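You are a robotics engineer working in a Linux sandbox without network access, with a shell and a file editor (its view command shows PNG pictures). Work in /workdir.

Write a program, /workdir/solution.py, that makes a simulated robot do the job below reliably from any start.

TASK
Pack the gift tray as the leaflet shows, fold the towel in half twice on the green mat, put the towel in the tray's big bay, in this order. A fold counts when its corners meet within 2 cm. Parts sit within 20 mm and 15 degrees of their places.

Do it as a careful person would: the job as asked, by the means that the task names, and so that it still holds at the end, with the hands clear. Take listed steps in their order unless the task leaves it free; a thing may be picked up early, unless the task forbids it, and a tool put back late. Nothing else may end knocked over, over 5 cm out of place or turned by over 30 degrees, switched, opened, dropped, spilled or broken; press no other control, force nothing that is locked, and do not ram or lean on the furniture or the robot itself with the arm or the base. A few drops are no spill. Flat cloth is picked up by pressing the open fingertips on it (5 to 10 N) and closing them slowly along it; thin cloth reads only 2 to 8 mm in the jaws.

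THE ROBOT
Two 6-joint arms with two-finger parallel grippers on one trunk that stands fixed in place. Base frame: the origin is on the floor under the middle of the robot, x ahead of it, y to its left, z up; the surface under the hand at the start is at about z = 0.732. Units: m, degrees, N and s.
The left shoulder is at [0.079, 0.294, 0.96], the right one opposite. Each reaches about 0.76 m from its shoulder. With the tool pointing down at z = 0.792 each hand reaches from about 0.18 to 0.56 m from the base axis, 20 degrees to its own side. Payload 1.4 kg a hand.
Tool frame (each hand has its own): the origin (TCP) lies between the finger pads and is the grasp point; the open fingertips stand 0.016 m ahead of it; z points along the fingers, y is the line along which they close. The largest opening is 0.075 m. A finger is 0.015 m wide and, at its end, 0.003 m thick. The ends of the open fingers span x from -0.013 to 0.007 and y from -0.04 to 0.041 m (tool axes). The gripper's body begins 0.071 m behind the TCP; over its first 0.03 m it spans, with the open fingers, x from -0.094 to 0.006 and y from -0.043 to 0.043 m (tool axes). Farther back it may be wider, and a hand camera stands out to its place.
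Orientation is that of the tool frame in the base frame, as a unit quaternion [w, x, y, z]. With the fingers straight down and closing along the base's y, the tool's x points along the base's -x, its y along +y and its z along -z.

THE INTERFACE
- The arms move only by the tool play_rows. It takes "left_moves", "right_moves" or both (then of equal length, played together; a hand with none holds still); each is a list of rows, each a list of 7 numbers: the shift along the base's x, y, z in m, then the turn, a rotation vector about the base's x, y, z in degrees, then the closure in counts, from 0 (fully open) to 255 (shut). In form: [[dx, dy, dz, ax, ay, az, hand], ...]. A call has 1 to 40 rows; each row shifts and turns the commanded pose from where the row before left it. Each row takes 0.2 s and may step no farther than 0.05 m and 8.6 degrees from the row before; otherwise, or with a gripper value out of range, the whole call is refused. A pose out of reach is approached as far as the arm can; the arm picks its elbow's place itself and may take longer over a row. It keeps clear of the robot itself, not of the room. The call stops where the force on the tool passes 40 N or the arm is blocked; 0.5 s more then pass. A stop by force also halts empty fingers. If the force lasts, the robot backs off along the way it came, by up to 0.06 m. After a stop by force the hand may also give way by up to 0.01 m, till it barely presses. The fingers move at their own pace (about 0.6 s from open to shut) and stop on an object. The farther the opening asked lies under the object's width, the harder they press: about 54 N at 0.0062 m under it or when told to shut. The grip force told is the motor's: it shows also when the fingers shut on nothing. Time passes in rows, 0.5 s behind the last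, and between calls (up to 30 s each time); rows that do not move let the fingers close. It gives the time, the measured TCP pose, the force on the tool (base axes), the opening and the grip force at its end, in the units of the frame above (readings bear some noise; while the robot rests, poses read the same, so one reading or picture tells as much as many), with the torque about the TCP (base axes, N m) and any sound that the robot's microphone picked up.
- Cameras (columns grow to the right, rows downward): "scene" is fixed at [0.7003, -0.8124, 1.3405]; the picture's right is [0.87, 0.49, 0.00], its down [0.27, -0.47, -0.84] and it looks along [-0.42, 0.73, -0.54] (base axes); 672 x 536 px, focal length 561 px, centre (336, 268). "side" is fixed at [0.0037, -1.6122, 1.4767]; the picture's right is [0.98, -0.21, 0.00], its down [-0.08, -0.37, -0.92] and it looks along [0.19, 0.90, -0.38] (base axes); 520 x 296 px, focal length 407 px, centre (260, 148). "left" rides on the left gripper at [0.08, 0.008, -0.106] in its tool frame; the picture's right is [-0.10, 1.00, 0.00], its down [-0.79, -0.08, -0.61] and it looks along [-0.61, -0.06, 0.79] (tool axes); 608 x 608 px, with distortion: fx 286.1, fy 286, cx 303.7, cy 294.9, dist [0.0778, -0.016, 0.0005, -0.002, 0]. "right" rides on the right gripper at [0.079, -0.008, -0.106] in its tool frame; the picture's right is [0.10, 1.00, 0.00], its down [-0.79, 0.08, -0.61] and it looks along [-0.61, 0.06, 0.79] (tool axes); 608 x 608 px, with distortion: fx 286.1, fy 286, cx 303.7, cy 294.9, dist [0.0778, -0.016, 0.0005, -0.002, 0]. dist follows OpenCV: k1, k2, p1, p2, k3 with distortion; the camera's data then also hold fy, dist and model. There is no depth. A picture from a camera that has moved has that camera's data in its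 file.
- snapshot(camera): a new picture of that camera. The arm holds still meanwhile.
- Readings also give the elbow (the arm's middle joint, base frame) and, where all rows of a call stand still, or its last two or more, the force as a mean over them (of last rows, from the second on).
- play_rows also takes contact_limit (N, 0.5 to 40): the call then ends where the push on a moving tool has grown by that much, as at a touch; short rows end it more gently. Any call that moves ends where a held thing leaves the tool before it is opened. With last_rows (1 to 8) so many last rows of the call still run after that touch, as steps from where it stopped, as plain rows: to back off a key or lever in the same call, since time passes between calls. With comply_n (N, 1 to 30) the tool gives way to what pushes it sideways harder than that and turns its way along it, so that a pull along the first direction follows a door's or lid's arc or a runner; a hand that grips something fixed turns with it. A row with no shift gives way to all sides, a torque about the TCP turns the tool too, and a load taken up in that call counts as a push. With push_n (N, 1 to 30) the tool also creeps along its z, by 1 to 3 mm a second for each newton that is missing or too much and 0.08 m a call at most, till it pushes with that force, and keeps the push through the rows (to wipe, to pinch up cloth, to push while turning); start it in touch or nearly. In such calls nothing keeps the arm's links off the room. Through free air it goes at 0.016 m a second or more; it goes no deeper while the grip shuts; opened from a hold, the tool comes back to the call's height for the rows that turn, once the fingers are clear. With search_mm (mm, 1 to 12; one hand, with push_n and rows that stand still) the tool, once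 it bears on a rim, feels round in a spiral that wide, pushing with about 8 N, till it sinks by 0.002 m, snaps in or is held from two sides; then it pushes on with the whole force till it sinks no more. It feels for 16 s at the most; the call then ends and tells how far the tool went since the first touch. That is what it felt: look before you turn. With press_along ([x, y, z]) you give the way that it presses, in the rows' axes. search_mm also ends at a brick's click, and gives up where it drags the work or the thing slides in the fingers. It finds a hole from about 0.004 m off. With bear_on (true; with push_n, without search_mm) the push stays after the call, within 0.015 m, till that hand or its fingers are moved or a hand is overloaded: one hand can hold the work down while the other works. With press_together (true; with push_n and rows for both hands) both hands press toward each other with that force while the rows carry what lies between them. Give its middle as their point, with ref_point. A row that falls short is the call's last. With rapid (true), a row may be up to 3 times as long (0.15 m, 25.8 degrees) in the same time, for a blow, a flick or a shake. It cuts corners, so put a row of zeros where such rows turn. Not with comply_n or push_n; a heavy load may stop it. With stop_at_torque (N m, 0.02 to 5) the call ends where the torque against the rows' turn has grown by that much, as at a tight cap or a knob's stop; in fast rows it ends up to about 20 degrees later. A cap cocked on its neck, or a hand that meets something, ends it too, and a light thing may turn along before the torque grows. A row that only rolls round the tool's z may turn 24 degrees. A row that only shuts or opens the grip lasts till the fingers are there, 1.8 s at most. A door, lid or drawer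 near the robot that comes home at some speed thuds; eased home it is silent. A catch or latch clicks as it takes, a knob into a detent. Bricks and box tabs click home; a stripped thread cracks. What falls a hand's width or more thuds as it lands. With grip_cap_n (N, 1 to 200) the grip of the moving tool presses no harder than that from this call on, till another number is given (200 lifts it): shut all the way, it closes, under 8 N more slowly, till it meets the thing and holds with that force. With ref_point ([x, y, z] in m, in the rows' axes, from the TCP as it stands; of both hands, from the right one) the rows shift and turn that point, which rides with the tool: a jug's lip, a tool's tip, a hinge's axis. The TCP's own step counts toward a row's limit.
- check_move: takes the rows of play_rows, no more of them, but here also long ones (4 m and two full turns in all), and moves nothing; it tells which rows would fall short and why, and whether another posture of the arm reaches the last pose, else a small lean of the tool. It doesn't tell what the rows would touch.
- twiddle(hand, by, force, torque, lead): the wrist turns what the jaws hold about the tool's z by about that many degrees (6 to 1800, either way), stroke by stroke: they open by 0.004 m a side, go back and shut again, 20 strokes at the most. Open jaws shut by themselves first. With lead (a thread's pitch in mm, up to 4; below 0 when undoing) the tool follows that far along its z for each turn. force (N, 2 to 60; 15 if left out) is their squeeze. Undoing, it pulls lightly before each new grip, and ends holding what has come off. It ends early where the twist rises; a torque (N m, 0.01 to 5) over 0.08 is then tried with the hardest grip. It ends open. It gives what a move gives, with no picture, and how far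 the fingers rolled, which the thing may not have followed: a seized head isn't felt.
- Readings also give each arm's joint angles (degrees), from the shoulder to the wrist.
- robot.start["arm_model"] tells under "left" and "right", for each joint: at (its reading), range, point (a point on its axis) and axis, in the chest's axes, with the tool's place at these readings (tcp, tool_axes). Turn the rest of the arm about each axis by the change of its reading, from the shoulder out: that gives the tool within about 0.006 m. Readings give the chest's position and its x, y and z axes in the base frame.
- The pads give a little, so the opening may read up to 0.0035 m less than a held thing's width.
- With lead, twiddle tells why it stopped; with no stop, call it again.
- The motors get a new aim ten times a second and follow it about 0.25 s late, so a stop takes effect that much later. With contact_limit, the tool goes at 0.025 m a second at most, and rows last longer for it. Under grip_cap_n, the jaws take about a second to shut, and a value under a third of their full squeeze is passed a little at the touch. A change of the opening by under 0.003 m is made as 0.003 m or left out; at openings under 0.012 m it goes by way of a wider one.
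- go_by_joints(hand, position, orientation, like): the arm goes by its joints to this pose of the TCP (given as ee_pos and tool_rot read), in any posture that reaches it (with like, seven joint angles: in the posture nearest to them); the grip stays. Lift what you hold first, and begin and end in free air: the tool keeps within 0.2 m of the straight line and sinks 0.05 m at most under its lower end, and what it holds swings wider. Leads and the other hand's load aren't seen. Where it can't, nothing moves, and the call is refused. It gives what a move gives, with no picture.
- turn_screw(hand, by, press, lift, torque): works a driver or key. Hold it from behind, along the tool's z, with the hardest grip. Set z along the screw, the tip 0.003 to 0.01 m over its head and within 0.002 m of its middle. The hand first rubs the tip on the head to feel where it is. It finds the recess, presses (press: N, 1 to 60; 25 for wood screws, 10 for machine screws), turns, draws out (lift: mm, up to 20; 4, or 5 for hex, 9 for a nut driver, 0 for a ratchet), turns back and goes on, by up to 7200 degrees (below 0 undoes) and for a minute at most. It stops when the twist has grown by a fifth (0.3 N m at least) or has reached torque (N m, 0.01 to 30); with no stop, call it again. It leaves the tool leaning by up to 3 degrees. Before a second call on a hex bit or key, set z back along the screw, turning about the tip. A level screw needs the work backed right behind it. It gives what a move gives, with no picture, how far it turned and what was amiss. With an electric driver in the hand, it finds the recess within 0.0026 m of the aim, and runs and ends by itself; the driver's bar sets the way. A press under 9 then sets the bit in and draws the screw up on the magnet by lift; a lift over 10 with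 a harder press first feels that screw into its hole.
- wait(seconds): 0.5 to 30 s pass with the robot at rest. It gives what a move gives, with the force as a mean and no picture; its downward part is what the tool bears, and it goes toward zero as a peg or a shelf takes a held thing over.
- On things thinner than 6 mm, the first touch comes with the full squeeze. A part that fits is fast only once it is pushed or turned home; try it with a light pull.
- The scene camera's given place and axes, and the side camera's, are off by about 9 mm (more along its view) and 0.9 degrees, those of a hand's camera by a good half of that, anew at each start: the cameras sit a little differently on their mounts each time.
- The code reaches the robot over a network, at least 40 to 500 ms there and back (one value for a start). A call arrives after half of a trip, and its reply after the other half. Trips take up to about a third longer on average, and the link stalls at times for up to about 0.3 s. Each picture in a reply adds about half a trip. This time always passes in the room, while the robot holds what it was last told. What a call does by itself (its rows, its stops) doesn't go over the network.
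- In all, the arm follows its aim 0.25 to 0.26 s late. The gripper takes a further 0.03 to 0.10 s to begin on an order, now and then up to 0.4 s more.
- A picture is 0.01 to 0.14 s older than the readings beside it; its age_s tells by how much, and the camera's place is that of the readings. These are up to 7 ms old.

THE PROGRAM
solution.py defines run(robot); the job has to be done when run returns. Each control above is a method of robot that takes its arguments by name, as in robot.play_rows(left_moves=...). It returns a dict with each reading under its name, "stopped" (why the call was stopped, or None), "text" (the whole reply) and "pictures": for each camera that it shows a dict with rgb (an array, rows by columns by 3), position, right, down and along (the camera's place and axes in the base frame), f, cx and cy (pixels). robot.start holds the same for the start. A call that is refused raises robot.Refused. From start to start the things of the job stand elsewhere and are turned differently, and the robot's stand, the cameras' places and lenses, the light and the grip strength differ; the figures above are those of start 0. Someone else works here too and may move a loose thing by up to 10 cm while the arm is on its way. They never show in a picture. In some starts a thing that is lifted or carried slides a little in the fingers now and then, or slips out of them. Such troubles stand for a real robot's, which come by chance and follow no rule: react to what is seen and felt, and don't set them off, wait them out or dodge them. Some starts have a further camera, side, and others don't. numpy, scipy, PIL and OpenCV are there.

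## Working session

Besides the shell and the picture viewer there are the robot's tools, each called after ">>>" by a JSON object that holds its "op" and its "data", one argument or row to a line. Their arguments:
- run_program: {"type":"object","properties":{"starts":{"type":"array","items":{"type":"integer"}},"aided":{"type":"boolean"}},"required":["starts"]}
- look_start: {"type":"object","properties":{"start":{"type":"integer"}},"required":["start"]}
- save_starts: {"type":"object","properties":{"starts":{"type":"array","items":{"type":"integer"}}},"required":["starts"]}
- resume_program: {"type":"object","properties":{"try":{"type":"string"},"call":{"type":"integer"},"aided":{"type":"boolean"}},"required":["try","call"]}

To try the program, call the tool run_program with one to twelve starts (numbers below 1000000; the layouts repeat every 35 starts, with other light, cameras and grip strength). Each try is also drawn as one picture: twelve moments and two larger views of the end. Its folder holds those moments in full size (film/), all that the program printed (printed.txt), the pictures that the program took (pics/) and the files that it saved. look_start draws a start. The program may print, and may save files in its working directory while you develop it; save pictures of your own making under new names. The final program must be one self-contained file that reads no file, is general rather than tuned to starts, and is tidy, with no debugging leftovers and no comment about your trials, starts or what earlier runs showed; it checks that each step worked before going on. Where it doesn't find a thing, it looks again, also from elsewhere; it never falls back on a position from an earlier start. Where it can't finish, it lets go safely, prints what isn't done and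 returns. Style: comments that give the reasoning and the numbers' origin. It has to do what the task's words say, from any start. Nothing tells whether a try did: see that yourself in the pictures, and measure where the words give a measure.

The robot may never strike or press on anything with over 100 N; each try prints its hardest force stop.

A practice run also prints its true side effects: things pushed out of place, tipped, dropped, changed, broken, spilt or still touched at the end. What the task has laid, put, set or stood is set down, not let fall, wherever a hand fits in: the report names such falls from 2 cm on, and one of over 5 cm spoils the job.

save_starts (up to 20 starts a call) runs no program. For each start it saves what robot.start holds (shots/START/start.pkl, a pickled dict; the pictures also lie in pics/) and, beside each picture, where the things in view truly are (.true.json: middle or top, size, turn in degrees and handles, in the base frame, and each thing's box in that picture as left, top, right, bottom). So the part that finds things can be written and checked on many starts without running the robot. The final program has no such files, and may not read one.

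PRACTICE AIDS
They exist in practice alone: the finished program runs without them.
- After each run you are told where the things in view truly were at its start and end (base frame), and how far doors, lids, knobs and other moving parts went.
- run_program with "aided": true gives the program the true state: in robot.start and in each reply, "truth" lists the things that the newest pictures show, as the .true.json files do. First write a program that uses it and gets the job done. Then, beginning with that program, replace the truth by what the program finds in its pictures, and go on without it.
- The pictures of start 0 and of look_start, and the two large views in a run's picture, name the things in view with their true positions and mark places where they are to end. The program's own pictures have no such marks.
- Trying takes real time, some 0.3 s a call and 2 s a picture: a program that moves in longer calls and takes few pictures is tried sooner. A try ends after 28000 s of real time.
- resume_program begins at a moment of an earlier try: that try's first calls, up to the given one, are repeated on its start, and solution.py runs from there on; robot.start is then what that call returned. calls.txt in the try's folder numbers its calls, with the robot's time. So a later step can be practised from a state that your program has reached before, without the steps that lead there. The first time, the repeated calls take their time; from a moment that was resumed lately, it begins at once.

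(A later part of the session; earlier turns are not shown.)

>>> {"op": "run_program", "data": {
  "starts": [0,10,18,24],
  "aided": true
}}

```text
start 0: the program ran to its end; ended at 691 s after 484 calls; force stops 0; side effects: pair grey right was pushed out of place; picture: runs/018_start0/film.png
truly, at the start (base frame, m): blue left-foot slide middle [0.274, 0.331, 0.761], turned 97.0 degrees; blue right-foot slide middle [0.293, 0.206, 0.761], turned -92.0 degrees; soap bar middle [0.548, 0.342, 0.743], turned 80.0 degrees; nail brush middle [0.415, 0.308, 0.743], turned -90.0 degrees; bubble bath middle [0.653, 0.123, 0.766], turned -3.0 degrees; towel middle [0.345, -0.064, 0.735], its own corners [[0.22, -0.267, 0.735], [0.482, -0.251, 0.736], [0.464, 0.131, 0.735], [0.202, 0.115, 0.735]], 100% lying open; green mat top [0.345, -0.065, 0.732], turned -90.0 degrees; tray's big bay top [0.345, -0.4, 0.735], turned -90.0 degrees; leaflet middle [0.66, -0.153, 0.863], turned -82.0 degrees; gift tray middle [0.345, -0.49, 0.748], turned -90.0 degrees
truly, at the end (base frame, m): blue left-foot slide middle [0.269, 0.333, 0.761], turned 104.0 degrees; blue right-foot slide middle [0.298, 0.204, 0.761], turned -101.0 degrees; soap bar middle [0.415, -0.504, 0.748], turned -89.0 degrees; nail brush middle [0.416, -0.569, 0.748], turned 90.0 degrees; bubble bath middle [0.458, -0.659, 0.766], turned -137.0 degrees; towel middle [0.345, -0.064, 0.735], its own corners [[0.22, -0.267, 0.735], [0.482, -0.251, 0.736], [0.464, 0.131, 0.735], [0.202, 0.115, 0.735]], 100% lying open; green mat top [0.345, -0.065, 0.732], turned -90.0 degrees; tray's big bay top [0.313, -0.371, 0.735], turned -90.0 degrees; gift tray middle [0.313, -0.461, 0.748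], turned -90.0 degrees; leaflet middle [0.217, -0.583, 0.786], turned 169.0 degrees
the left slide did not get to its place
the right slide did not get to its place
the bottle did not get to its place

start 10: the program ran to its end; ended at 505 s after 329 calls; force stops 0; side effects: none; picture: runs/018_start10/film.png
truly, at the start (base frame, m): blue left-foot slide middle [0.286, 0.369, 0.761], turned -124.0 degrees; blue right-foot slide middle [0.329, 0.203, 0.761], turned -86.0 degrees; soap bar middle [0.615, 0.219, 0.743], turned -51.0 degrees; nail brush middle [0.439, 0.337, 0.743], turned 28.0 degrees; bubble bath middle [0.596, 0.344, 0.766], turned 105.0 degrees; towel middle [0.395, -0.064, 0.735], its own corners [[0.27, -0.267, 0.735], [0.532, -0.251, 0.736], [0.514, 0.131, 0.735], [0.252, 0.115, 0.735]], 100% lying open; green mat top [0.395, -0.065, 0.732], turned -90.0 degrees; tray's big bay top [0.395, -0.4, 0.735], turned -90.0 degrees
truly, at the end (base frame, m): blue left-foot slide middle [0.285, 0.35, 0.761], turned -122.0 degrees; blue right-foot slide middle [0.34, 0.208, 0.761], turned -95.0 degrees; soap bar middle [0.499, -0.53, 0.748], turned -92.0 degrees; nail brush middle [0.497, -0.599, 0.748], turned -90.0 degrees; bubble bath middle [0.496, -0.645, 0.771], turned -15.0 degrees; towel middle [0.395, -0.064, 0.735], its own corners [[0.27, -0.267, 0.735], [0.532, -0.251, 0.736], [0.514, 0.131, 0.735], [0.252, 0.115, 0.735]], 100% lying open; green mat top [0.395, -0.065, 0.732], turned -90.0 degrees; tray's big bay top [0.395, -0.4, 0.735], turned -90.0 degrees; gift tray middle [0.395, -0.49, 0.748], turned -90.0 degrees
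the left slide did not get to its place
the right slide did not get to its place

start 18: the program ran to its end; ended at 594 s after 336 calls; force stops 0; side effects: none; picture: runs/018_start18/film.png
truly, at the start (base frame, m): blue left-foot slide middle [0.394, 0.346, 0.761], turned 86.0 degrees; blue right-foot slide middle [0.356, 0.216, 0.761], turned -96.0 degrees; soap bar middle [0.546, 0.339, 0.743], turned -1.0 degrees; nail brush middle [0.614, 0.243, 0.743], turned -143.0 degrees; bubble bath middle [0.521, 0.237, 0.766], turned -169.0 degrees; towel middle [0.445, -0.064, 0.735], its own corners [[0.32, -0.267, 0.735], [0.582, -0.251, 0.736], [0.564, 0.131, 0.735], [0.302, 0.115, 0.735]], 100% lying open; green mat top [0.445, -0.065, 0.732], turned -90.0 degrees; tray's big bay top [0.445, -0.4, 0.735], turned -90.0 degrees
truly, at the end (base frame, m): blue left-foot slide middle [0.397, 0.369, 0.761], turned 86.0 degrees; blue right-foot slide middle [0.363, 0.213, 0.761], turned -98.0 degrees; soap bar middle [0.548, -0.526, 0.748], turned -92.0 degrees; nail brush middle [0.546, -0.597, 0.748], turned 90.0 degrees; bubble bath middle [0.548, -0.649, 0.771], turned 90.0 degrees; towel middle [0.445, -0.064, 0.735], its own corners [[0.32, -0.267, 0.735], [0.582, -0.251, 0.736], [0.564, 0.131, 0.735], [0.302, 0.115, 0.735]], 100% lying open; green mat top [0.445, -0.065, 0.732], turned -90.0 degrees; tray's big bay top [0.445, -0.399, 0.735], turned -90.0 degrees; gift tray middle [0.445, -0.489, 0.748], turned -90.0 degrees
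the left slide did not get to its place
the right slide did not get to its place

start 24: the program ran to its end; ended at 392 s after 275 calls; force stops 0; side effects: none; picture: runs/018_start24/film.png
truly, at the start (base frame, m): blue left-foot slide middle [0.633, 0.441, 0.761], turned -68.0 degrees; blue right-foot slide middle [0.33, 0.44, 0.761], turned -90.0 degrees; soap bar middle [0.685, 0.592, 0.743], turned -115.0 degrees; nail brush middle [0.538, 0.55, 0.743], turned 170.0 degrees; bubble bath middle [0.323, 0.541, 0.766], turned -175.0 degrees; towel middle [0.395, 0.136, 0.735], its own corners [[0.27, -0.067, 0.735], [0.532, -0.051, 0.736], [0.514, 0.331, 0.735], [0.252, 0.315, 0.735]], 100% lying open; green mat top [0.395, 0.135, 0.732], turned -90.0 degrees; tray's big bay top [0.395, -0.2, 0.735], turned -90.0 degrees; gift tray middle [0.395, -0.29, 0.748], turned -90.0 degrees
truly, at the end (base frame, m): blue left-foot slide middle [0.589, 0.466, 0.761], turned -59.0 degrees; blue right-foot slide middle [0.341, 0.436, 0.761], turned -98.0 degrees; soap bar middle [0.685, 0.592, 0.743], turned -115.0 degrees; nail brush middle [0.494, -0.397, 0.748], turned 89.0 degrees; bubble bath middle [0.493, -0.448, 0.771], turned 31.0 degrees; towel middle [0.395, 0.136, 0.735], its own corners [[0.27, -0.067, 0.735], [0.532, -0.051, 0.736], [0.514, 0.331, 0.735], [0.252, 0.315, 0.735]], 100% lying open; green mat top [0.395, 0.135, 0.732], turned -90.0 degrees; tray's big bay top [0.395, -0.2, 0.735], turned -90.0 degrees; gift tray middle [0.395, -0.29, 0.748], turned -90.0 degrees; small grey right-foot slide middle [0.455, -0.567, 0.761], turned 93.0 degrees; yellow tie head middle [0.339, -0.701, 0.737], turned -101.0 degrees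; small yellow left-foot slide middle [0.452, -0.756, 0.762], turned 90.0 degrees
the left slide did not get to its place
the right slide did not get to its place
no hand can take the soap
```

```bash
cd /workdir; ls; ls src dev; wc -l src/* dev/*
```

```text
dev
mont.py
pics
runs
shots
solution.py
src
start0
tools_list.py
dev:
_sol.py
aid.py
allplan.sh
build.py
cal0.pkl
cal3.pkl
cal6.pkl
carve.py
chk_survey.py
doe.py
e1.py
e2.py
e3.py
e4.py
e5.py
e6.py
e7.py
e8.py
fitm.py
geo.py
geo2.py
kin.py
kin_.py
ld.py
lib0.py
mot.py
ov.py
pnp.py
sh.py
sh2.py
stereo.py
t_cal.py
t_col.py
t_plan.py
t_wb.py
tlog.sh
truthsight.py
tw.py

src:
a_geom.py
b_calib.py
c_parts.py
d_space.py
e_arms.py
f_survey.py
g_sight.py
h_plan.py
i_pack.py
     205 src/a_geom.py
     398 src/b_calib.py
     129 src/c_parts.py
      75 src/d_space.py
     196 src/e_arms.py
      87 src/f_survey.py
      33 src/g_sight.py
     190 src/h_plan.py
      68 src/i_pack.py
    1274 dev/_sol.py
      48 dev/aid.py
       1 dev/allplan.sh
       9 dev/build.py
   10289 dev/cal0.pkl
    8986 dev/cal3.pkl
    5763 dev/cal6.pkl
      21 dev/carve.py
      10 dev/chk_survey.py
      67 dev/doe.py
      23 dev/e1.py
      24 dev/e2.py
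      18 dev/e3.py
      17 dev/e4.py
       5 dev/e5.py
       8 dev/e6.py
      11 dev/e7.py
      10 dev/e8.py
      59 dev/fitm.py
      27 dev/geo.py
       7 dev/geo2.py
      44 dev/kin.py
      35 dev/kin_.py
      21 dev/ld.py
      22 dev/lib0.py
      44 dev/mot.py
      12 dev/ov.py
      67 dev/pnp.py
       9 dev/sh.py
      10 dev/sh2.py
      19 dev/stereo.py
      22 dev/t_cal.py
      24 dev/t_col.py
      41 dev/t_plan.py
      21 dev/t_wb.py
       1 dev/tlog.sh
      24 dev/truthsight.py
     105 dev/tw.py
   28579 total
```

```bash
cd /workdir; cat src/a_geom.py src/b_calib.py
```

```text
"""Pack the bath-set gift tray, fold the towel twice and lay it in the tray's big bay.

The readings put a hand up to some degrees off, so the program first calibrates both arms and
their cameras on the mat and the tray, and then plans in true coordinates (m, degrees).
"""
import collections
import functools
import itertools
import math

import cv2
import numpy as np
from scipy import ndimage, spatial

HANDS = ("left", "right")
UP = np.array([0.0, 0.0, 1.0])

# Sizes of the things of the job. Heights are above the floor.
TABLE_Z = 0.730
MAT_Z = 0.732
MAT_HALF = np.array([0.160, 0.210])
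TRAY_HALF = np.array([0.135, 0.185])
TRAY_TOP_Z = 0.766
TRAY_FLOOR_Z = 0.735


class Trouble(Exception):
    """A step of the job could not be done."""


# ---------------------------------------------------------------------------------------------
# Poses and kinematics
# ---------------------------------------------------------------------------------------------

def rotation(vector):
    return cv2.Rodrigues(np.radians(np.asarray(vector, float)))[0]


def rotation_vector(matrix):
    return np.degrees(cv2.Rodrigues(np.ascontiguousarray(matrix))[0].ravel())


def rot_x(angle):
    c, s = math.cos(math.radians(angle)), math.sin(math.radians(angle))
    return np.array([[1, 0, 0], [0, c, -s], [0, s, c]])


def rot_y(angle):
    c, s = math.cos(math.radians(angle)), math.sin(math.radians(angle))
    return np.array([[c, 0, s], [0, 1, 0], [-s, 0, c]])


def rot_z(angle):
    c, s = math.cos(math.radians(angle)), math.sin(math.radians(angle))
    return np.array([[c, -s, 0], [s, c, 0], [0, 0, 1]])


def wrap(angle, period=360.0):
    return (angle + period / 2) % period - period / 2


def unit(vector):
    return vector / np.maximum(np.linalg.norm(vector, axis=-1, keepdims=True), 1e-12)


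def pose(position, axes=None):
    result = np.eye(4)
    result[:3, 3] = position
    if axes is not None:
        result[:3, :3] = axes
    return result


def flat_pose(x, y, z, yaw):
    return pose((x, y, z), rot_z(yaw))


def yaw_of(frame):
    return math.degrees(math.atan2(frame[1, 0], frame[0, 0]))


def inverse(frame):
    return pose(-frame[:3, :3].T @ frame[:3, 3], frame[:3, :3].T)


def carry(frame, points):
    """Points given in a frame, in that frame's parent."""
    return np.asarray(points, float) @ frame[:3, :3].T + frame[:3, 3]


def shifted(frame, shift):
    return pose(frame[:3, 3] + shift, frame[:3, :3])


def blend(a, b, share):
    turn = rotation(share * rotation_vector(b[:3, :3] @ a[:3, :3].T))
    return pose(a[:3, 3] + share * (b[:3, 3] - a[:3, 3]), turn @ a[:3, :3])


def gap(a, b):
    """Distance and angle between two poses."""
    return (np.linalg.norm(b[:3, 3] - a[:3, 3]),
            np.linalg.norm(rotation_vector(b[:3, :3] @ a[:3, :3].T)))


def box_corners(low, high):
    return np.array(list(itertools.product(*zip(low, high))), float)


def box_surface(low, high, spacing):
    """Points on the faces of a box."""
    lines = [np.linspace(a, b, 2 + int((b - a) / spacing)) for a, b in zip(low, high)]
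    points = np.stack(np.meshgrid(*lines, indexing="ij"), -1).reshape(-1, 3)
    return points[(np.isclose(points, low) | np.isclose(points, high)).any(1)]


def tool_axes(heading, tilt, bank=0.0):
    """Fingers down, the camera looking towards `heading`, the fingers tilted that way by `tilt`.

    Without bank the closing line stays level, so both fingertips are equally high.
    """
    return rot_z(heading) @ rot_y(-tilt) @ rot_x(bank) @ np.diag([-1.0, 1.0, -1.0])


# Link lengths and joint ranges as arm_model gives them (its locked third joint is left out).
SHOULDER_OFFSET, UPPER_ARM, FOREARM, WRIST_LINK = 0.020, 0.2640, 0.2522, 0.0740
FOREARM_BEND = 13.75
TCP_FROM_WRIST = np.array([0.0437, 0.0, 0.1663])
JOINT_RANGE = np.array([[-148, 173], [-88, 118], [2, 175], [-88, 88], [2, 178], [-118, 118]], float)
MIRROR = {"left": -1.0, "right": 1.0}
ARM_BASE = {"left": np.array([0.06, 0.30, 0.96]), "right": np.array([0.06, -0.30, 0.96])}


def arm_chain(hand, joints):
    """The tool's pose, a point on each joint's axis, and each joint's axis."""
    side = MIRROR[hand]
    plane = rot_z(side * joints[0])
    shoulder = ARM_BASE[hand] + plane[:, 0] * SHOULDER_OFFSET
    elbow = shoulder + plane @ rot_y(joints[1])[:, 2] * UPPER_ARM
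    pitch = elbow + plane @ rot_y(joints[1] + joints[2] - FOREARM_BEND)[:, 2] * FOREARM
    link = plane @ rot_y(joints[1] + joints[2] + joints[3])
    wrist = pitch + link[:, 2] * WRIST_LINK
    axes = link @ rot_x(side * (joints[4] - 90)) @ rot_z(side * joints[5])
    across = plane[:, 1]
    return (pose(wrist + axes @ TCP_FROM_WRIST, axes),
            np.array([ARM_BASE[hand], shoulder, elbow, pitch, wrist, wrist]),
            np.array([side * UP, across, across, across, side * link[:, 0], side * axes[:, 2]]))


def solve_arm(hand, tools):
    """The joint angles (elbow up) for one tool pose or an array of them; NaN where too far away."""
    side = MIRROR[hand]
    x, y, z = np.moveaxis(tools[..., :3, 3] - tools[..., :3, :3] @ TCP_FROM_WRIST - ARM_BASE[hand], -1, 0)
    bearing = np.arctan2(y, x)
    # The tool's axes as seen in the arm's own upright plane.
    c, s = np.cos(bearing)[..., None], np.sin(bearing)[..., None]
    ahead = c * tools[..., 0, :3] + s * tools[..., 1, :3]
    aside = c * tools[..., 1, :3] - s * tools[..., 0, :3]
    pitch = np.arctan2(ahead[..., 2], tools[..., 2, 2]) % (2 * np.pi)
    swing = -np.arcsin(np.clip(aside[..., 2], -1, 1))
    roll = np.arctan2(aside[..., 0], aside[..., 1])
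    out = np.hypot(x, y) - SHOULDER_OFFSET - WRIST_LINK * np.sin(pitch)
    up = z - WRIST_LINK * np.cos(pitch)
    cosine = (out ** 2 + up ** 2 - UPPER_ARM ** 2 - FOREARM ** 2) / (2 * UPPER_ARM * FOREARM)
    bend = np.arccos(np.where(np.abs(cosine) <= 1, cosine, np.nan))
    shoulder = np.arctan2(out, up) - np.arctan2(FOREARM * np.sin(bend), UPPER_ARM + FOREARM * cosine)
    elbow = bend + math.radians(FOREARM_BEND)
    return np.degrees(np.stack([side * bearing, shoulder, elbow, pitch - shoulder - elbow,
                                np.pi / 2 + side * swing, side * roll], -1))


def joint_room(joints):
    """Degrees to the nearest joint limit; an elbow within 10 degrees of straight counts as one."""
    room = np.minimum(joints - JOINT_RANGE[:, 0], JOINT_RANGE[:, 1] - joints).min(-1)
    return np.nan_to_num(np.minimum(room, joints[..., 2] - FOREARM_BEND - 10), nan=-180.0)


def gravity_torques(tool, points, axes):
    """Rough torque of the arm's own weight about each joint (N m), from masses of a light arm."""
    masses = np.array([1.2, 0.5, 0.6, 0.4, 0.4, 0.7])
    places = np.array([(points[1] + points[2]) / 2, points[2], (points[2] + points[3]) / 2,
                       points[3], points[4], points[4] + tool[:3, :3] @ (0.01, 0.0, 0.07)])
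    beyond = np.arange(6) >= np.array([0, 0, 2, 4, 5, 5])[:, None]
    lever = (beyond * masses) @ places - (beyond @ masses)[:, None] * points
    return 9.81 * (lever[:, 0] * axes[:, 1] - lever[:, 1] * axes[:, 0])


# One finger, seen from the side and from the camera (tool axes, stereo from two openings):
# for each z, the x of its flaring far edge and its thickness. Its near edge is straight.
FINGER_NEAR_X = 0.0055
FINGERTIP_Z = 0.016
FINGER_Z = np.array([16, 10, 2, -4, -9, -14, -20, -26, -34, -42, -49, -55, -60]) * 1e-3
FINGER_FAR_X = np.array([-6, -10.5, -18.5, -24, -28.5, -33.5, -38, -44, -53, -64, -77, -90, -92]) * 1e-3
FINGER_THICKNESS = np.array([3.2, 3.9, 5.3, 6.4, 7.3, 8.6, 10.3, 12.8, 16.3, 19.0, 21.8, 23.6, 24]) * 1e-3
FINGER_PAD = 0.001      # the visible inner face lies this far behind the opening that is read
OPEN = 0.075


def finger_points(opening, side):
    """Corners of one finger's cross-sections: (section, corner, xyz), outer corners first."""
    inner = np.full_like(FINGER_Z, side * (opening / 2 + FINGER_PAD))
    outer = side * (opening / 2 + FINGER_THICKNESS)
    near = np.full_like(FINGER_Z, FINGER_NEAR_X)
    return np.stack([np.c_[near, outer, FINGER_Z], np.c_[FINGER_FAR_X, outer, FINGER_Z],
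                     np.c_[FINGER_FAR_X, inner, FINGER_Z], np.c_[near, inner, FINGER_Z]], axis=1)


# ---------------------------------------------------------------------------------------------
# Pictures
# ---------------------------------------------------------------------------------------------

def sample(image, pixels):
    """Bilinear values of an image at a two-dimensional array of pixel positions."""
    pixels = pixels.astype(np.float32)
    return cv2.remap(image, pixels[..., 0], pixels[..., 1], cv2.INTER_LINEAR,
                     borderMode=cv2.BORDER_CONSTANT)


def disc(radius):
    return cv2.getStructuringElement(cv2.MORPH_ELLIPSE, (2 * radius + 1, 2 * radius + 1))


def grown(mask, radius):
    return cv2.dilate(mask.astype(np.uint8), disc(radius)) > 0


def opened(mask, radius):
    return cv2.morphologyEx(mask.astype(np.uint8), cv2.MORPH_OPEN, disc(radius)) > 0


def fill_hull(image, pixels, value):
    hull = cv2.convexHull(np.round(np.clip(pixels, -2000, 4000) * 16).astype(np.int32))
    cv2.fillConvexPoly(image, hull, value, cv2.LINE_8, 4)


def outline_points(colours, inside, outside, least_area):
    """Points, to a fraction of a pixel, where a region of one kind borders on another."""
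    inside = opened(inside, 1).astype(np.uint8)
    height, width = inside.shape
    steps = np.arange(-4, 4.01, 0.5)
    found = [np.zeros((0, 2))]
    for contour in cv2.findContours(inside, cv2.RETR_LIST, cv2.CHAIN_APPROX_NONE)[0]:
        if cv2.contourArea(contour) < least_area:
            continue
        points = contour[:, 0].astype(float)
        along = unit(np.roll(points, -5, 0) - np.roll(points, 5, 0))
        points, normals = points[::3], np.c_[-along[::3, 1], along[::3, 0]]
        keep = (points.min(1) > 7) & (points[:, 0] < width - 8) & (points[:, 1] < height - 8)
        beside = np.round(points + 5 * normals).astype(int)
        keep[keep] = outside[beside[keep, 1], beside[keep, 0]]
        points, normals = points[keep], normals[keep]
        if not len(points):
            continue
        # The edge lies where the share of the inner colour along the normal adds up to.
        values = sample(colours, points[:, None] + normals[:, None] * steps[:, None])
        outer = values[:, -2:].mean(1)
        step = values[:, :2].mean(1) - outer
        share = np.einsum("nkc,nc->nk", values - outer[:, None], step)
        share = np.clip(share / ((step ** 2).sum(1)[:, None] + 1e-6), 0, 1)
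        found.append(points + normals * (share.sum(1) * 0.5 - 4.25)[:, None])
    return np.vstack(found)


class View:
    """One picture with its lens and its place; for a hand camera also the arm's state."""

    def __init__(self, picture, hand=None, joints=None, slack=None, opening=None):
        self.rgb = picture["rgb"]
        self.height, self.width = self.rgb.shape[:2]
        self.focus = np.array([picture["f"], picture.get("fy", picture["f"])], float)
        self.centre = np.array([picture["cx"], picture["cy"]], float)
        self.distortion = np.array(picture.get("dist", np.zeros(5)), float)
        u, _, v = np.linalg.svd(np.array([picture[k] for k in ("right", "down", "along")]).T)
        self.camera = pose(picture["position"], u @ v)
        self.hand, self.joints, self.slack, self.opening = hand, joints, slack, opening
        self.tool = None
        self.clear = np.ones((self.height, self.width), bool)    # not hidden by the own hand

    def classify(self, gains):
        """Sort the pixels by colour shares, which shade and exposure leave alone."""
        self.colours = cv2.GaussianBlur(self.rgb.astype(np.float32), (0, 0), 1.0)
        self.colours = self.colours * gains.astype(np.float32) + 4     # 4 calms the dark pixels
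        self.brightness = self.colours.sum(2)
        self.shares = self.colours / self.brightness[..., None]
        r, g, b = np.moveaxis(self.shares, 2, 0)
        self.green = (g - r > 0.04) & (g - b > 0.02)
        self.wood = (g - b > 0.075) & (r - g > 0.035)
        self.table = (r - g > 0.05) & (g - b < 0.045)
        self.blue = (b - r > 0.07) & (b > g)

    def pixels_of(self, local):
        """Pixels of points in the camera's frame; those behind it land far outside."""
        x, y = np.moveaxis(local[..., :2] / np.maximum(local[..., 2:], 1e-4), -1, 0)
        k1, k2, p1, p2, k3 = self.distortion
        r2 = np.minimum(x * x + y * y, 2.6)      # the lens model ends at the picture's corners
        radial = 1 + r2 * (k1 + r2 * (k2 + r2 * k3))
        xc, yc = np.clip(x, -1.6, 1.6), np.clip(y, -1.6, 1.6)
        bent = np.stack([x * radial + 2 * p1 * xc * yc + p2 * (r2 + 2 * xc * xc),
                         y * radial + p1 * (r2 + 2 * yc * yc) + 2 * p2 * xc * yc], -1)
        return bent * self.focus + self.centre

    def project(self, points):
        return self.pixels_of((np.asarray(points, float) - self.camera[:3, 3]) @ self.camera[:3, :3])

    def depths(self, points):
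        return (np.asarray(points, float) - self.camera[:3, 3]) @ self.camera[:3, 2]

    def rays(self, pixels):
        """Directions through pixels, in the camera's frame, scaled to a depth of 1."""
        pixels = np.asarray(pixels, float).reshape(-1, 2)
        rays = np.c_[(pixels - self.centre) / self.focus, np.ones(len(pixels))]
        for _ in range(6):
            rays[:, :2] += (pixels - self.pixels_of(rays)) / self.focus / 1.1
        return rays

    def on_plane(self, pixels, z):
        rays = self.rays(pixels) @ self.camera[:3, :3].T
        depth = (z - self.camera[2, 3]) / np.minimum(rays[:, 2:], -1e-3)
        return self.camera[:3, 3] + rays * depth

    def mask_hand(self, mount):
        """Mark what the fingers and the gripper's body hide."""
        hidden = np.zeros((self.height, self.width), np.uint8)
        to_camera = inverse(mount)
        for side in (-1, 1):
            finger = self.pixels_of(carry(to_camera, finger_points(self.opening, side)))
            for first in range(0, len(finger) - 1, 3):
                fill_hull(hidden, finger[first:first + 4].reshape(-1, 2), 1)
        # Everything below the fingers' bases in the picture is the gripper, or of no use.
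        edge = [(FINGER_NEAR_X, y, -0.053) for y in np.linspace(-0.11, 0.11, 12)]
        below = np.vstack([self.pixels_of(carry(to_camera, edge)),
                           [(2 * self.width, 2 * self.height), (-self.width, 2 * self.height)]])
        cv2.fillPoly(hidden, [np.round(below).astype(np.int32)], 1)
        self.clear = ~grown(hidden, 3)

    def fixture_edges(self):
        """Rays along the outlines of the mat and of the tray."""
        table = self.table & self.clear
        mat = outline_points(self.colours, self.green & self.clear, table, 300)
        tray = outline_points(self.colours, self.wood & self.clear,
                              table | (self.green & self.clear), 3000)
        return self.rays(mat), self.rays(tray)


class Grid:
    """A map of the table top as an array with x along its rows and y along its columns."""

    def __init__(self, low, high, cell):
        self.low, self.cell = np.array(low, float), cell
        xs, ys = (np.arange(a, b, cell) for a, b in zip(low, high))
        self.points = np.stack(np.meshgrid(xs, ys, indexing="ij"), -1)
        self.shape = self.points.shape[:2]

    def lookup(self, view, z):
        """The pixel of every cell at height z."""
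        return view.project(np.dstack([self.points, np.full(self.shape, z)]))

    def gather(self, views, z, layer):
        """Per cell, the sum over the views of layer(view) where the cell is in sight."""
        return sum(sample((layer(view) * view.clear).astype(np.float32), self.lookup(view, z))
                   for view in views)

    def index(self, points):
        cells = np.round((np.asarray(points)[..., :2] - self.low) / self.cell).astype(int)
        return (np.clip(cells[..., 0], 0, self.shape[0] - 1),
                np.clip(cells[..., 1], 0, self.shape[1] - 1))

    def local(self, frame):
        """The cells' x and y in a frame that lies flat."""
        return (self.points - frame[:2, 3]) @ frame[:2, :2]


TABLE_GRID = Grid((0.0, -0.95), (1.0, 0.85), 0.005)


def find_rectangle(evidence, half):
    """The place (x, y, yaw) of a rectangle of known size that covers the most evidence."""
    reach = int(np.linalg.norm(half) / TABLE_GRID.cell) + 1
    offsets = np.stack(np.mgrid[-reach:reach + 1, -reach:reach + 1], -1) * TABLE_GRID.cell
    best = (-math.inf, None)
    for yaw in range(-88, 92, 4):
        inside = (np.abs(offsets @ rot_z(yaw)[:2, :2]) <= half).all(-1).astype(np.float32)
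        score = cv2.filter2D(np.clip(evidence, -1, 1), -1, inside / inside.sum(),
                             borderType=cv2.BORDER_CONSTANT)
        cell = np.unravel_index(score.argmax(), score.shape)
        if score[cell] > best[0]:
            best = (score[cell], np.append(TABLE_GRID.points[cell], yaw))
    return best[1]


# ---------------------------------------------------------------------------------------------
# Calibration
# ---------------------------------------------------------------------------------------------

# Per arm: joint offsets (degrees), sag (degrees per N m), turn (degrees) and shift (mm) of its
# base, turn and shift of the camera on its mount. Typical values and spreads of this robot:
OFFSET, SAG, BASE_TURN, BASE_SHIFT = slice(0, 6), slice(6, 12), slice(12, 15), slice(15, 18)
MOUNT_TURN, MOUNT_SHIFT, MOUNT = slice(18, 21), slice(21, 24), slice(18, 24)
ARM_TYPICAL = np.array([0] * 6 + [0, 0.04, 0.1, 0.65, 1.0, 0] + [0, -0.8, 0] + [0] * 9, float)
ARM_SPREAD = np.array([0.8, 1.2, 1.2, 2.5, 2.0, 1.2] + [0.01, 0.08, 0.15, 0.5, 0.6, 0.5]
                      + [0.3, 0.5, 0.3] + [8, 4, 4] + [0.6] * 3 + [5, 5, 9], float)
BACKLASH = np.array([0.12, 0.07, 0.03, 0.02, 0.04, 0.03])    # degrees that a joint trails
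JOINT_SCATTER = 0.06    # degrees per joint that this model leaves unexplained
EDGE_NOISE = 1.2        # px; far above the scatter, as neighbouring edge points err together


def nominal_mount(hand):
    """The hand camera's pose in the tool frame, as the robot's description gives it."""
    side = MIRROR[hand]
    along = unit(np.array([-0.609, 0.060 * side, 0.791]))
    right = unit(np.cross(along, np.cross([0.098 * side, 0.995, 0.0], along)))
    return pose((0.0795, -0.0077 * side, -0.1063), np.c_[right, np.cross(along, right), along])


def moved_mount(hand, change):
    mount = nominal_mount(hand)
    return pose(mount[:3, 3] + change[3:] * 1e-3, rotation(change[:3]) @ mount[:3, :3])


def fit_mount(hand, views):
    """Find the camera on its mount from the outline of the open fingers in its own pictures.

    Averaged over the views, the background is a coloured blur and the fingers stay dark grey.
    Returns the mount's turn and shift, and their covariance.
    """
    view = views[0]
    image = np.mean([3 * v.colours.max(2) - 2 * v.colours.min(2) for v in views], axis=0)
    image = np.log(image).astype(np.float32)
    starts, ends = [], []
    for side in (-1, 1):
        finger = finger_points(OPEN, side)
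        # Round the silhouette: up the near outer edge, over the tip, down the far inner edge.
        line = np.vstack([finger[10::-1, 0], finger[:1, 3], finger[:7, 2]])[::side]
        for a, b in zip(line, line[1:]):
            count = 1 + int(np.linalg.norm(b - a) / 0.002)
            starts += [a + (b - a) * (k + 0.4) / count for k in range(count)]
            ends += [a + (b - a) * (k + 0.6) / count for k in range(count)]

    def outline(change):
        to_camera = inverse(moved_mount(hand, change))
        a, b = (view.pixels_of(carry(to_camera, points)) for points in (starts, ends))
        along = unit(b - a)
        return (a + b) / 2, np.c_[-along[:, 1], along[:, 0]]

    def contrast(shift):
        points, normals = outline(np.r_[0, 0, 0, shift])
        values = sample(image, points[:, None] + normals[:, None] * np.array([[-4], [4]]))
        return np.clip(values[:, 1] - values[:, 0], -0.5, 0.5).mean()

    # The mount is mostly off along the view, so search that way farthest.
    axes = nominal_mount(hand)[:3, :3]
    shifts = itertools.product(np.arange(-15, 16, 2.5), np.arange(-15, 16, 2.5), range(-28, 29, 4))
    change = np.r_[0, 0, 0, max((axes @ shift for shift in shifts), key=contrast)]
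    prior = np.diag(ARM_SPREAD[MOUNT] ** -2)
    for reach in (7, 5, 3, 2, 2):
        points, normals = outline(change)
        steps = np.arange(-reach, reach + 0.01, 0.5)
        rise = np.diff(np.exp(sample(image, points[:, None] + normals[:, None] * steps[:, None])))
        weights = np.maximum(rise - 0.4 * rise.max(1, keepdims=True), 0) + 1e-9
        misses = weights @ (steps[1:] - 0.25) / weights.sum(1)
        slopes = np.array([((outline(change + 0.01 * e)[0] - points) * normals).sum(1) / 0.01
                           for e in np.eye(6)]).T
        trust = 1 / (1 + (2 * misses / reach) ** 2) / 2.0 ** 2
        information = slopes.T @ (slopes * trust[:, None]) + prior
        change = change + np.linalg.solve(information, slopes.T @ (trust * misses) - prior @ change)
    return change, np.linalg.inv(information)


def outline_misses(camera, rays, place, half, heights):
    """By how many pixels rays pass outside the silhouette of an upright box at (x, y, yaw)."""
    rays = rays @ camera[:3, :3].T
    sides = []
    for z in heights:
        depth = (z - camera[2, 3]) / np.minimum(rays[:, 2:], -1e-3)
        local = (camera[:2, 3] + rays[:, :2] * depth - place[:2]) @ rot_z(place[2])[:2, :2]
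        sides.append(np.c_[local - half, -local - half] / depth)
    return 286 * np.min(sides, axis=0).max(1)


class Calibration:
    """What is known of both arms' errors and of where the mat and the tray lie.

    Every picture that shows their outlines refines it, as in a Kalman filter.
    """
    ARM = {"left": slice(0, 24), "right": slice(24, 48)}
    MAT, TRAY = slice(48, 51), slice(51, 54)      # x and y in mm, yaw in degrees

    def __init__(self):
        self.state = np.r_[ARM_TYPICAL, ARM_TYPICAL, np.zeros(6)]
        self.covariance = np.diag(np.r_[ARM_SPREAD, ARM_SPREAD, [40, 40, 8] * 2] ** 2)

    def place(self, which):
        return self.state[which] * (1e-3, 1e-3, 1)

    @property
    def mat(self):
        x, y, yaw = self.place(self.MAT)
        return flat_pose(x, y, MAT_Z, yaw)

    @property
    def tray(self):
        x, y, yaw = self.place(self.TRAY)
        return flat_pose(x, y, TRAY_FLOOR_Z, yaw)

    def reset(self, which, values, covariance):
        self.state[which] = values
        self.covariance[which, :] = self.covariance[:, which] = 0
        self.covariance[which, which] = covariance

    def set_mount(self, hand, change, covariance):
        first = self.ARM[hand].start
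        self.reset(slice(first + MOUNT.start, first + MOUNT.stop), change, covariance)

    def mount(self, hand):
        return moved_mount(hand, self.state[self.ARM[hand]][MOUNT])

    def base(self, hand):
        errors = self.state[self.ARM[hand]]
        turn = rotation(errors[BASE_TURN])
        return pose(ARM_BASE[hand] - turn @ ARM_BASE[hand] + errors[BASE_SHIFT] * 1e-3, turn)

    def joint_errors(self, hand, joints):
        errors = self.state[self.ARM[hand]]
        return errors[OFFSET] + errors[SAG] * gravity_torques(*arm_chain(hand, joints))

    def true_tool(self, hand, joints, slack=0.0):
        """Where the tool truly is at these joint readings."""
        true_joints = joints + self.joint_errors(hand, joints) + slack
        return self.base(hand) @ arm_chain(hand, true_joints)[0]

    def rough_joints(self, hand, tools):
        """For an array of tool poses, the joint readings, leaving out the arm's sag."""
        return solve_arm(hand, inverse(self.base(hand)) @ tools) - self.state[self.ARM[hand]][OFFSET]

    def joints_for(self, hand, tool):
        """The joint readings at which the tool truly has this pose; NaN if it is out of reach."""
        joints = self.rough_joints(hand, tool)
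        if np.isnan(joints).any():
            return joints
        return joints - self.state[self.ARM[hand]][SAG] * gravity_torques(*arm_chain(hand, joints))

    def locate(self, view, scatter=0.0):
        view.tool = self.true_tool(view.hand, view.joints, view.slack + scatter)
        view.camera = view.tool @ self.mount(view.hand)

    def camera_slopes(self, view):
        """How each error of the arm turns (degrees) and shifts (mm) the view's camera."""
        chain = arm_chain(view.hand, view.joints)

        def turns(axes, points):
            return np.c_[axes, np.cross(axes, view.camera[:3, 3] - points) * math.radians(1e3)].T

        def shifts(axes):
            return np.c_[np.zeros((3, 3)), axes].T

        joints, tool = turns(chain[2], chain[1]), view.tool[:3, :3].T
        return np.hstack([joints, joints * gravity_torques(*chain),
                          turns(np.eye(3), ARM_BASE[view.hand]), shifts(np.eye(3)),
                          turns(tool, view.camera[:3, 3]), shifts(tool)])

    def misses(self, view, edges, change=np.zeros(12)):
        """Misses of the mat's and the tray's outline, after a change of camera and places."""
        camera = pose(view.camera[:3, 3] + change[3:6] * 1e-3,
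                      rotation(change[:3]) @ view.camera[:3, :3])
        mat, tray = (self.place(which) + step * (1e-3, 1e-3, 1)
                     for which, step in ((self.MAT, change[6:9]), (self.TRAY, change[9:])))
        return (outline_misses(camera, edges[0], mat, MAT_HALF, [MAT_Z]),
                outline_misses(camera, edges[1], tray, TRAY_HALF, [TABLE_Z, TRAY_TOP_Z]))

    def refine(self, views, tolerances):
        """Fit the state to the outlines in the views, with ever tighter tolerances (px).

        Returns the remaining misses on the mat and on the tray.
        """
        edges = [view.fixture_edges() for view in views]
        size = len(self.state)
        before = np.r_[self.state, np.zeros(6 * len(views))]
        prior = np.eye(len(before)) / JOINT_SCATTER ** 2
        prior[:size, :size] = np.linalg.inv(self.covariance)
        estimate = before.copy()
        for tolerance in tolerances:
            information, pull = prior.copy(), prior @ (before - estimate)
            for k, view in enumerate(views):
                own = slice(size + 6 * k, size + 6 * k + 6)
                self.locate(view, estimate[own])
                misses = np.concatenate(self.misses(view, edges[k]))
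                slopes = np.array([np.concatenate(self.misses(view, edges[k], 0.01 * e)) - misses
                                   for e in np.eye(12)]).T / 0.01
                trust = 1 / (1 + (misses / tolerance) ** 2) ** 2
                trust /= max(EDGE_NOISE, tolerance / 2) ** 2
                link = np.zeros((12, len(before)))
                link[:6, self.ARM[view.hand]] = self.camera_slopes(view)
                link[:6, own] = link[:6, self.ARM[view.hand]][:, OFFSET]
                link[6:, self.MAT.start:size] = np.eye(6)
                information += link.T @ (slopes.T @ (slopes * trust[:, None])) @ link
                pull -= link.T @ (slopes.T @ (trust * misses))
            estimate = estimate + np.linalg.solve(information, pull)
            self.state = estimate[:size].copy()
        self.covariance = np.linalg.inv(information)[:size, :size]
        for k, view in enumerate(views):
            self.locate(view, estimate[size + 6 * k:size + 6 * k + 6])
        misses = [self.misses(view, edge) for view, edge in zip(views, edges)]
        return [np.abs(np.concatenate(kind)) for kind in zip(*misses)]
```

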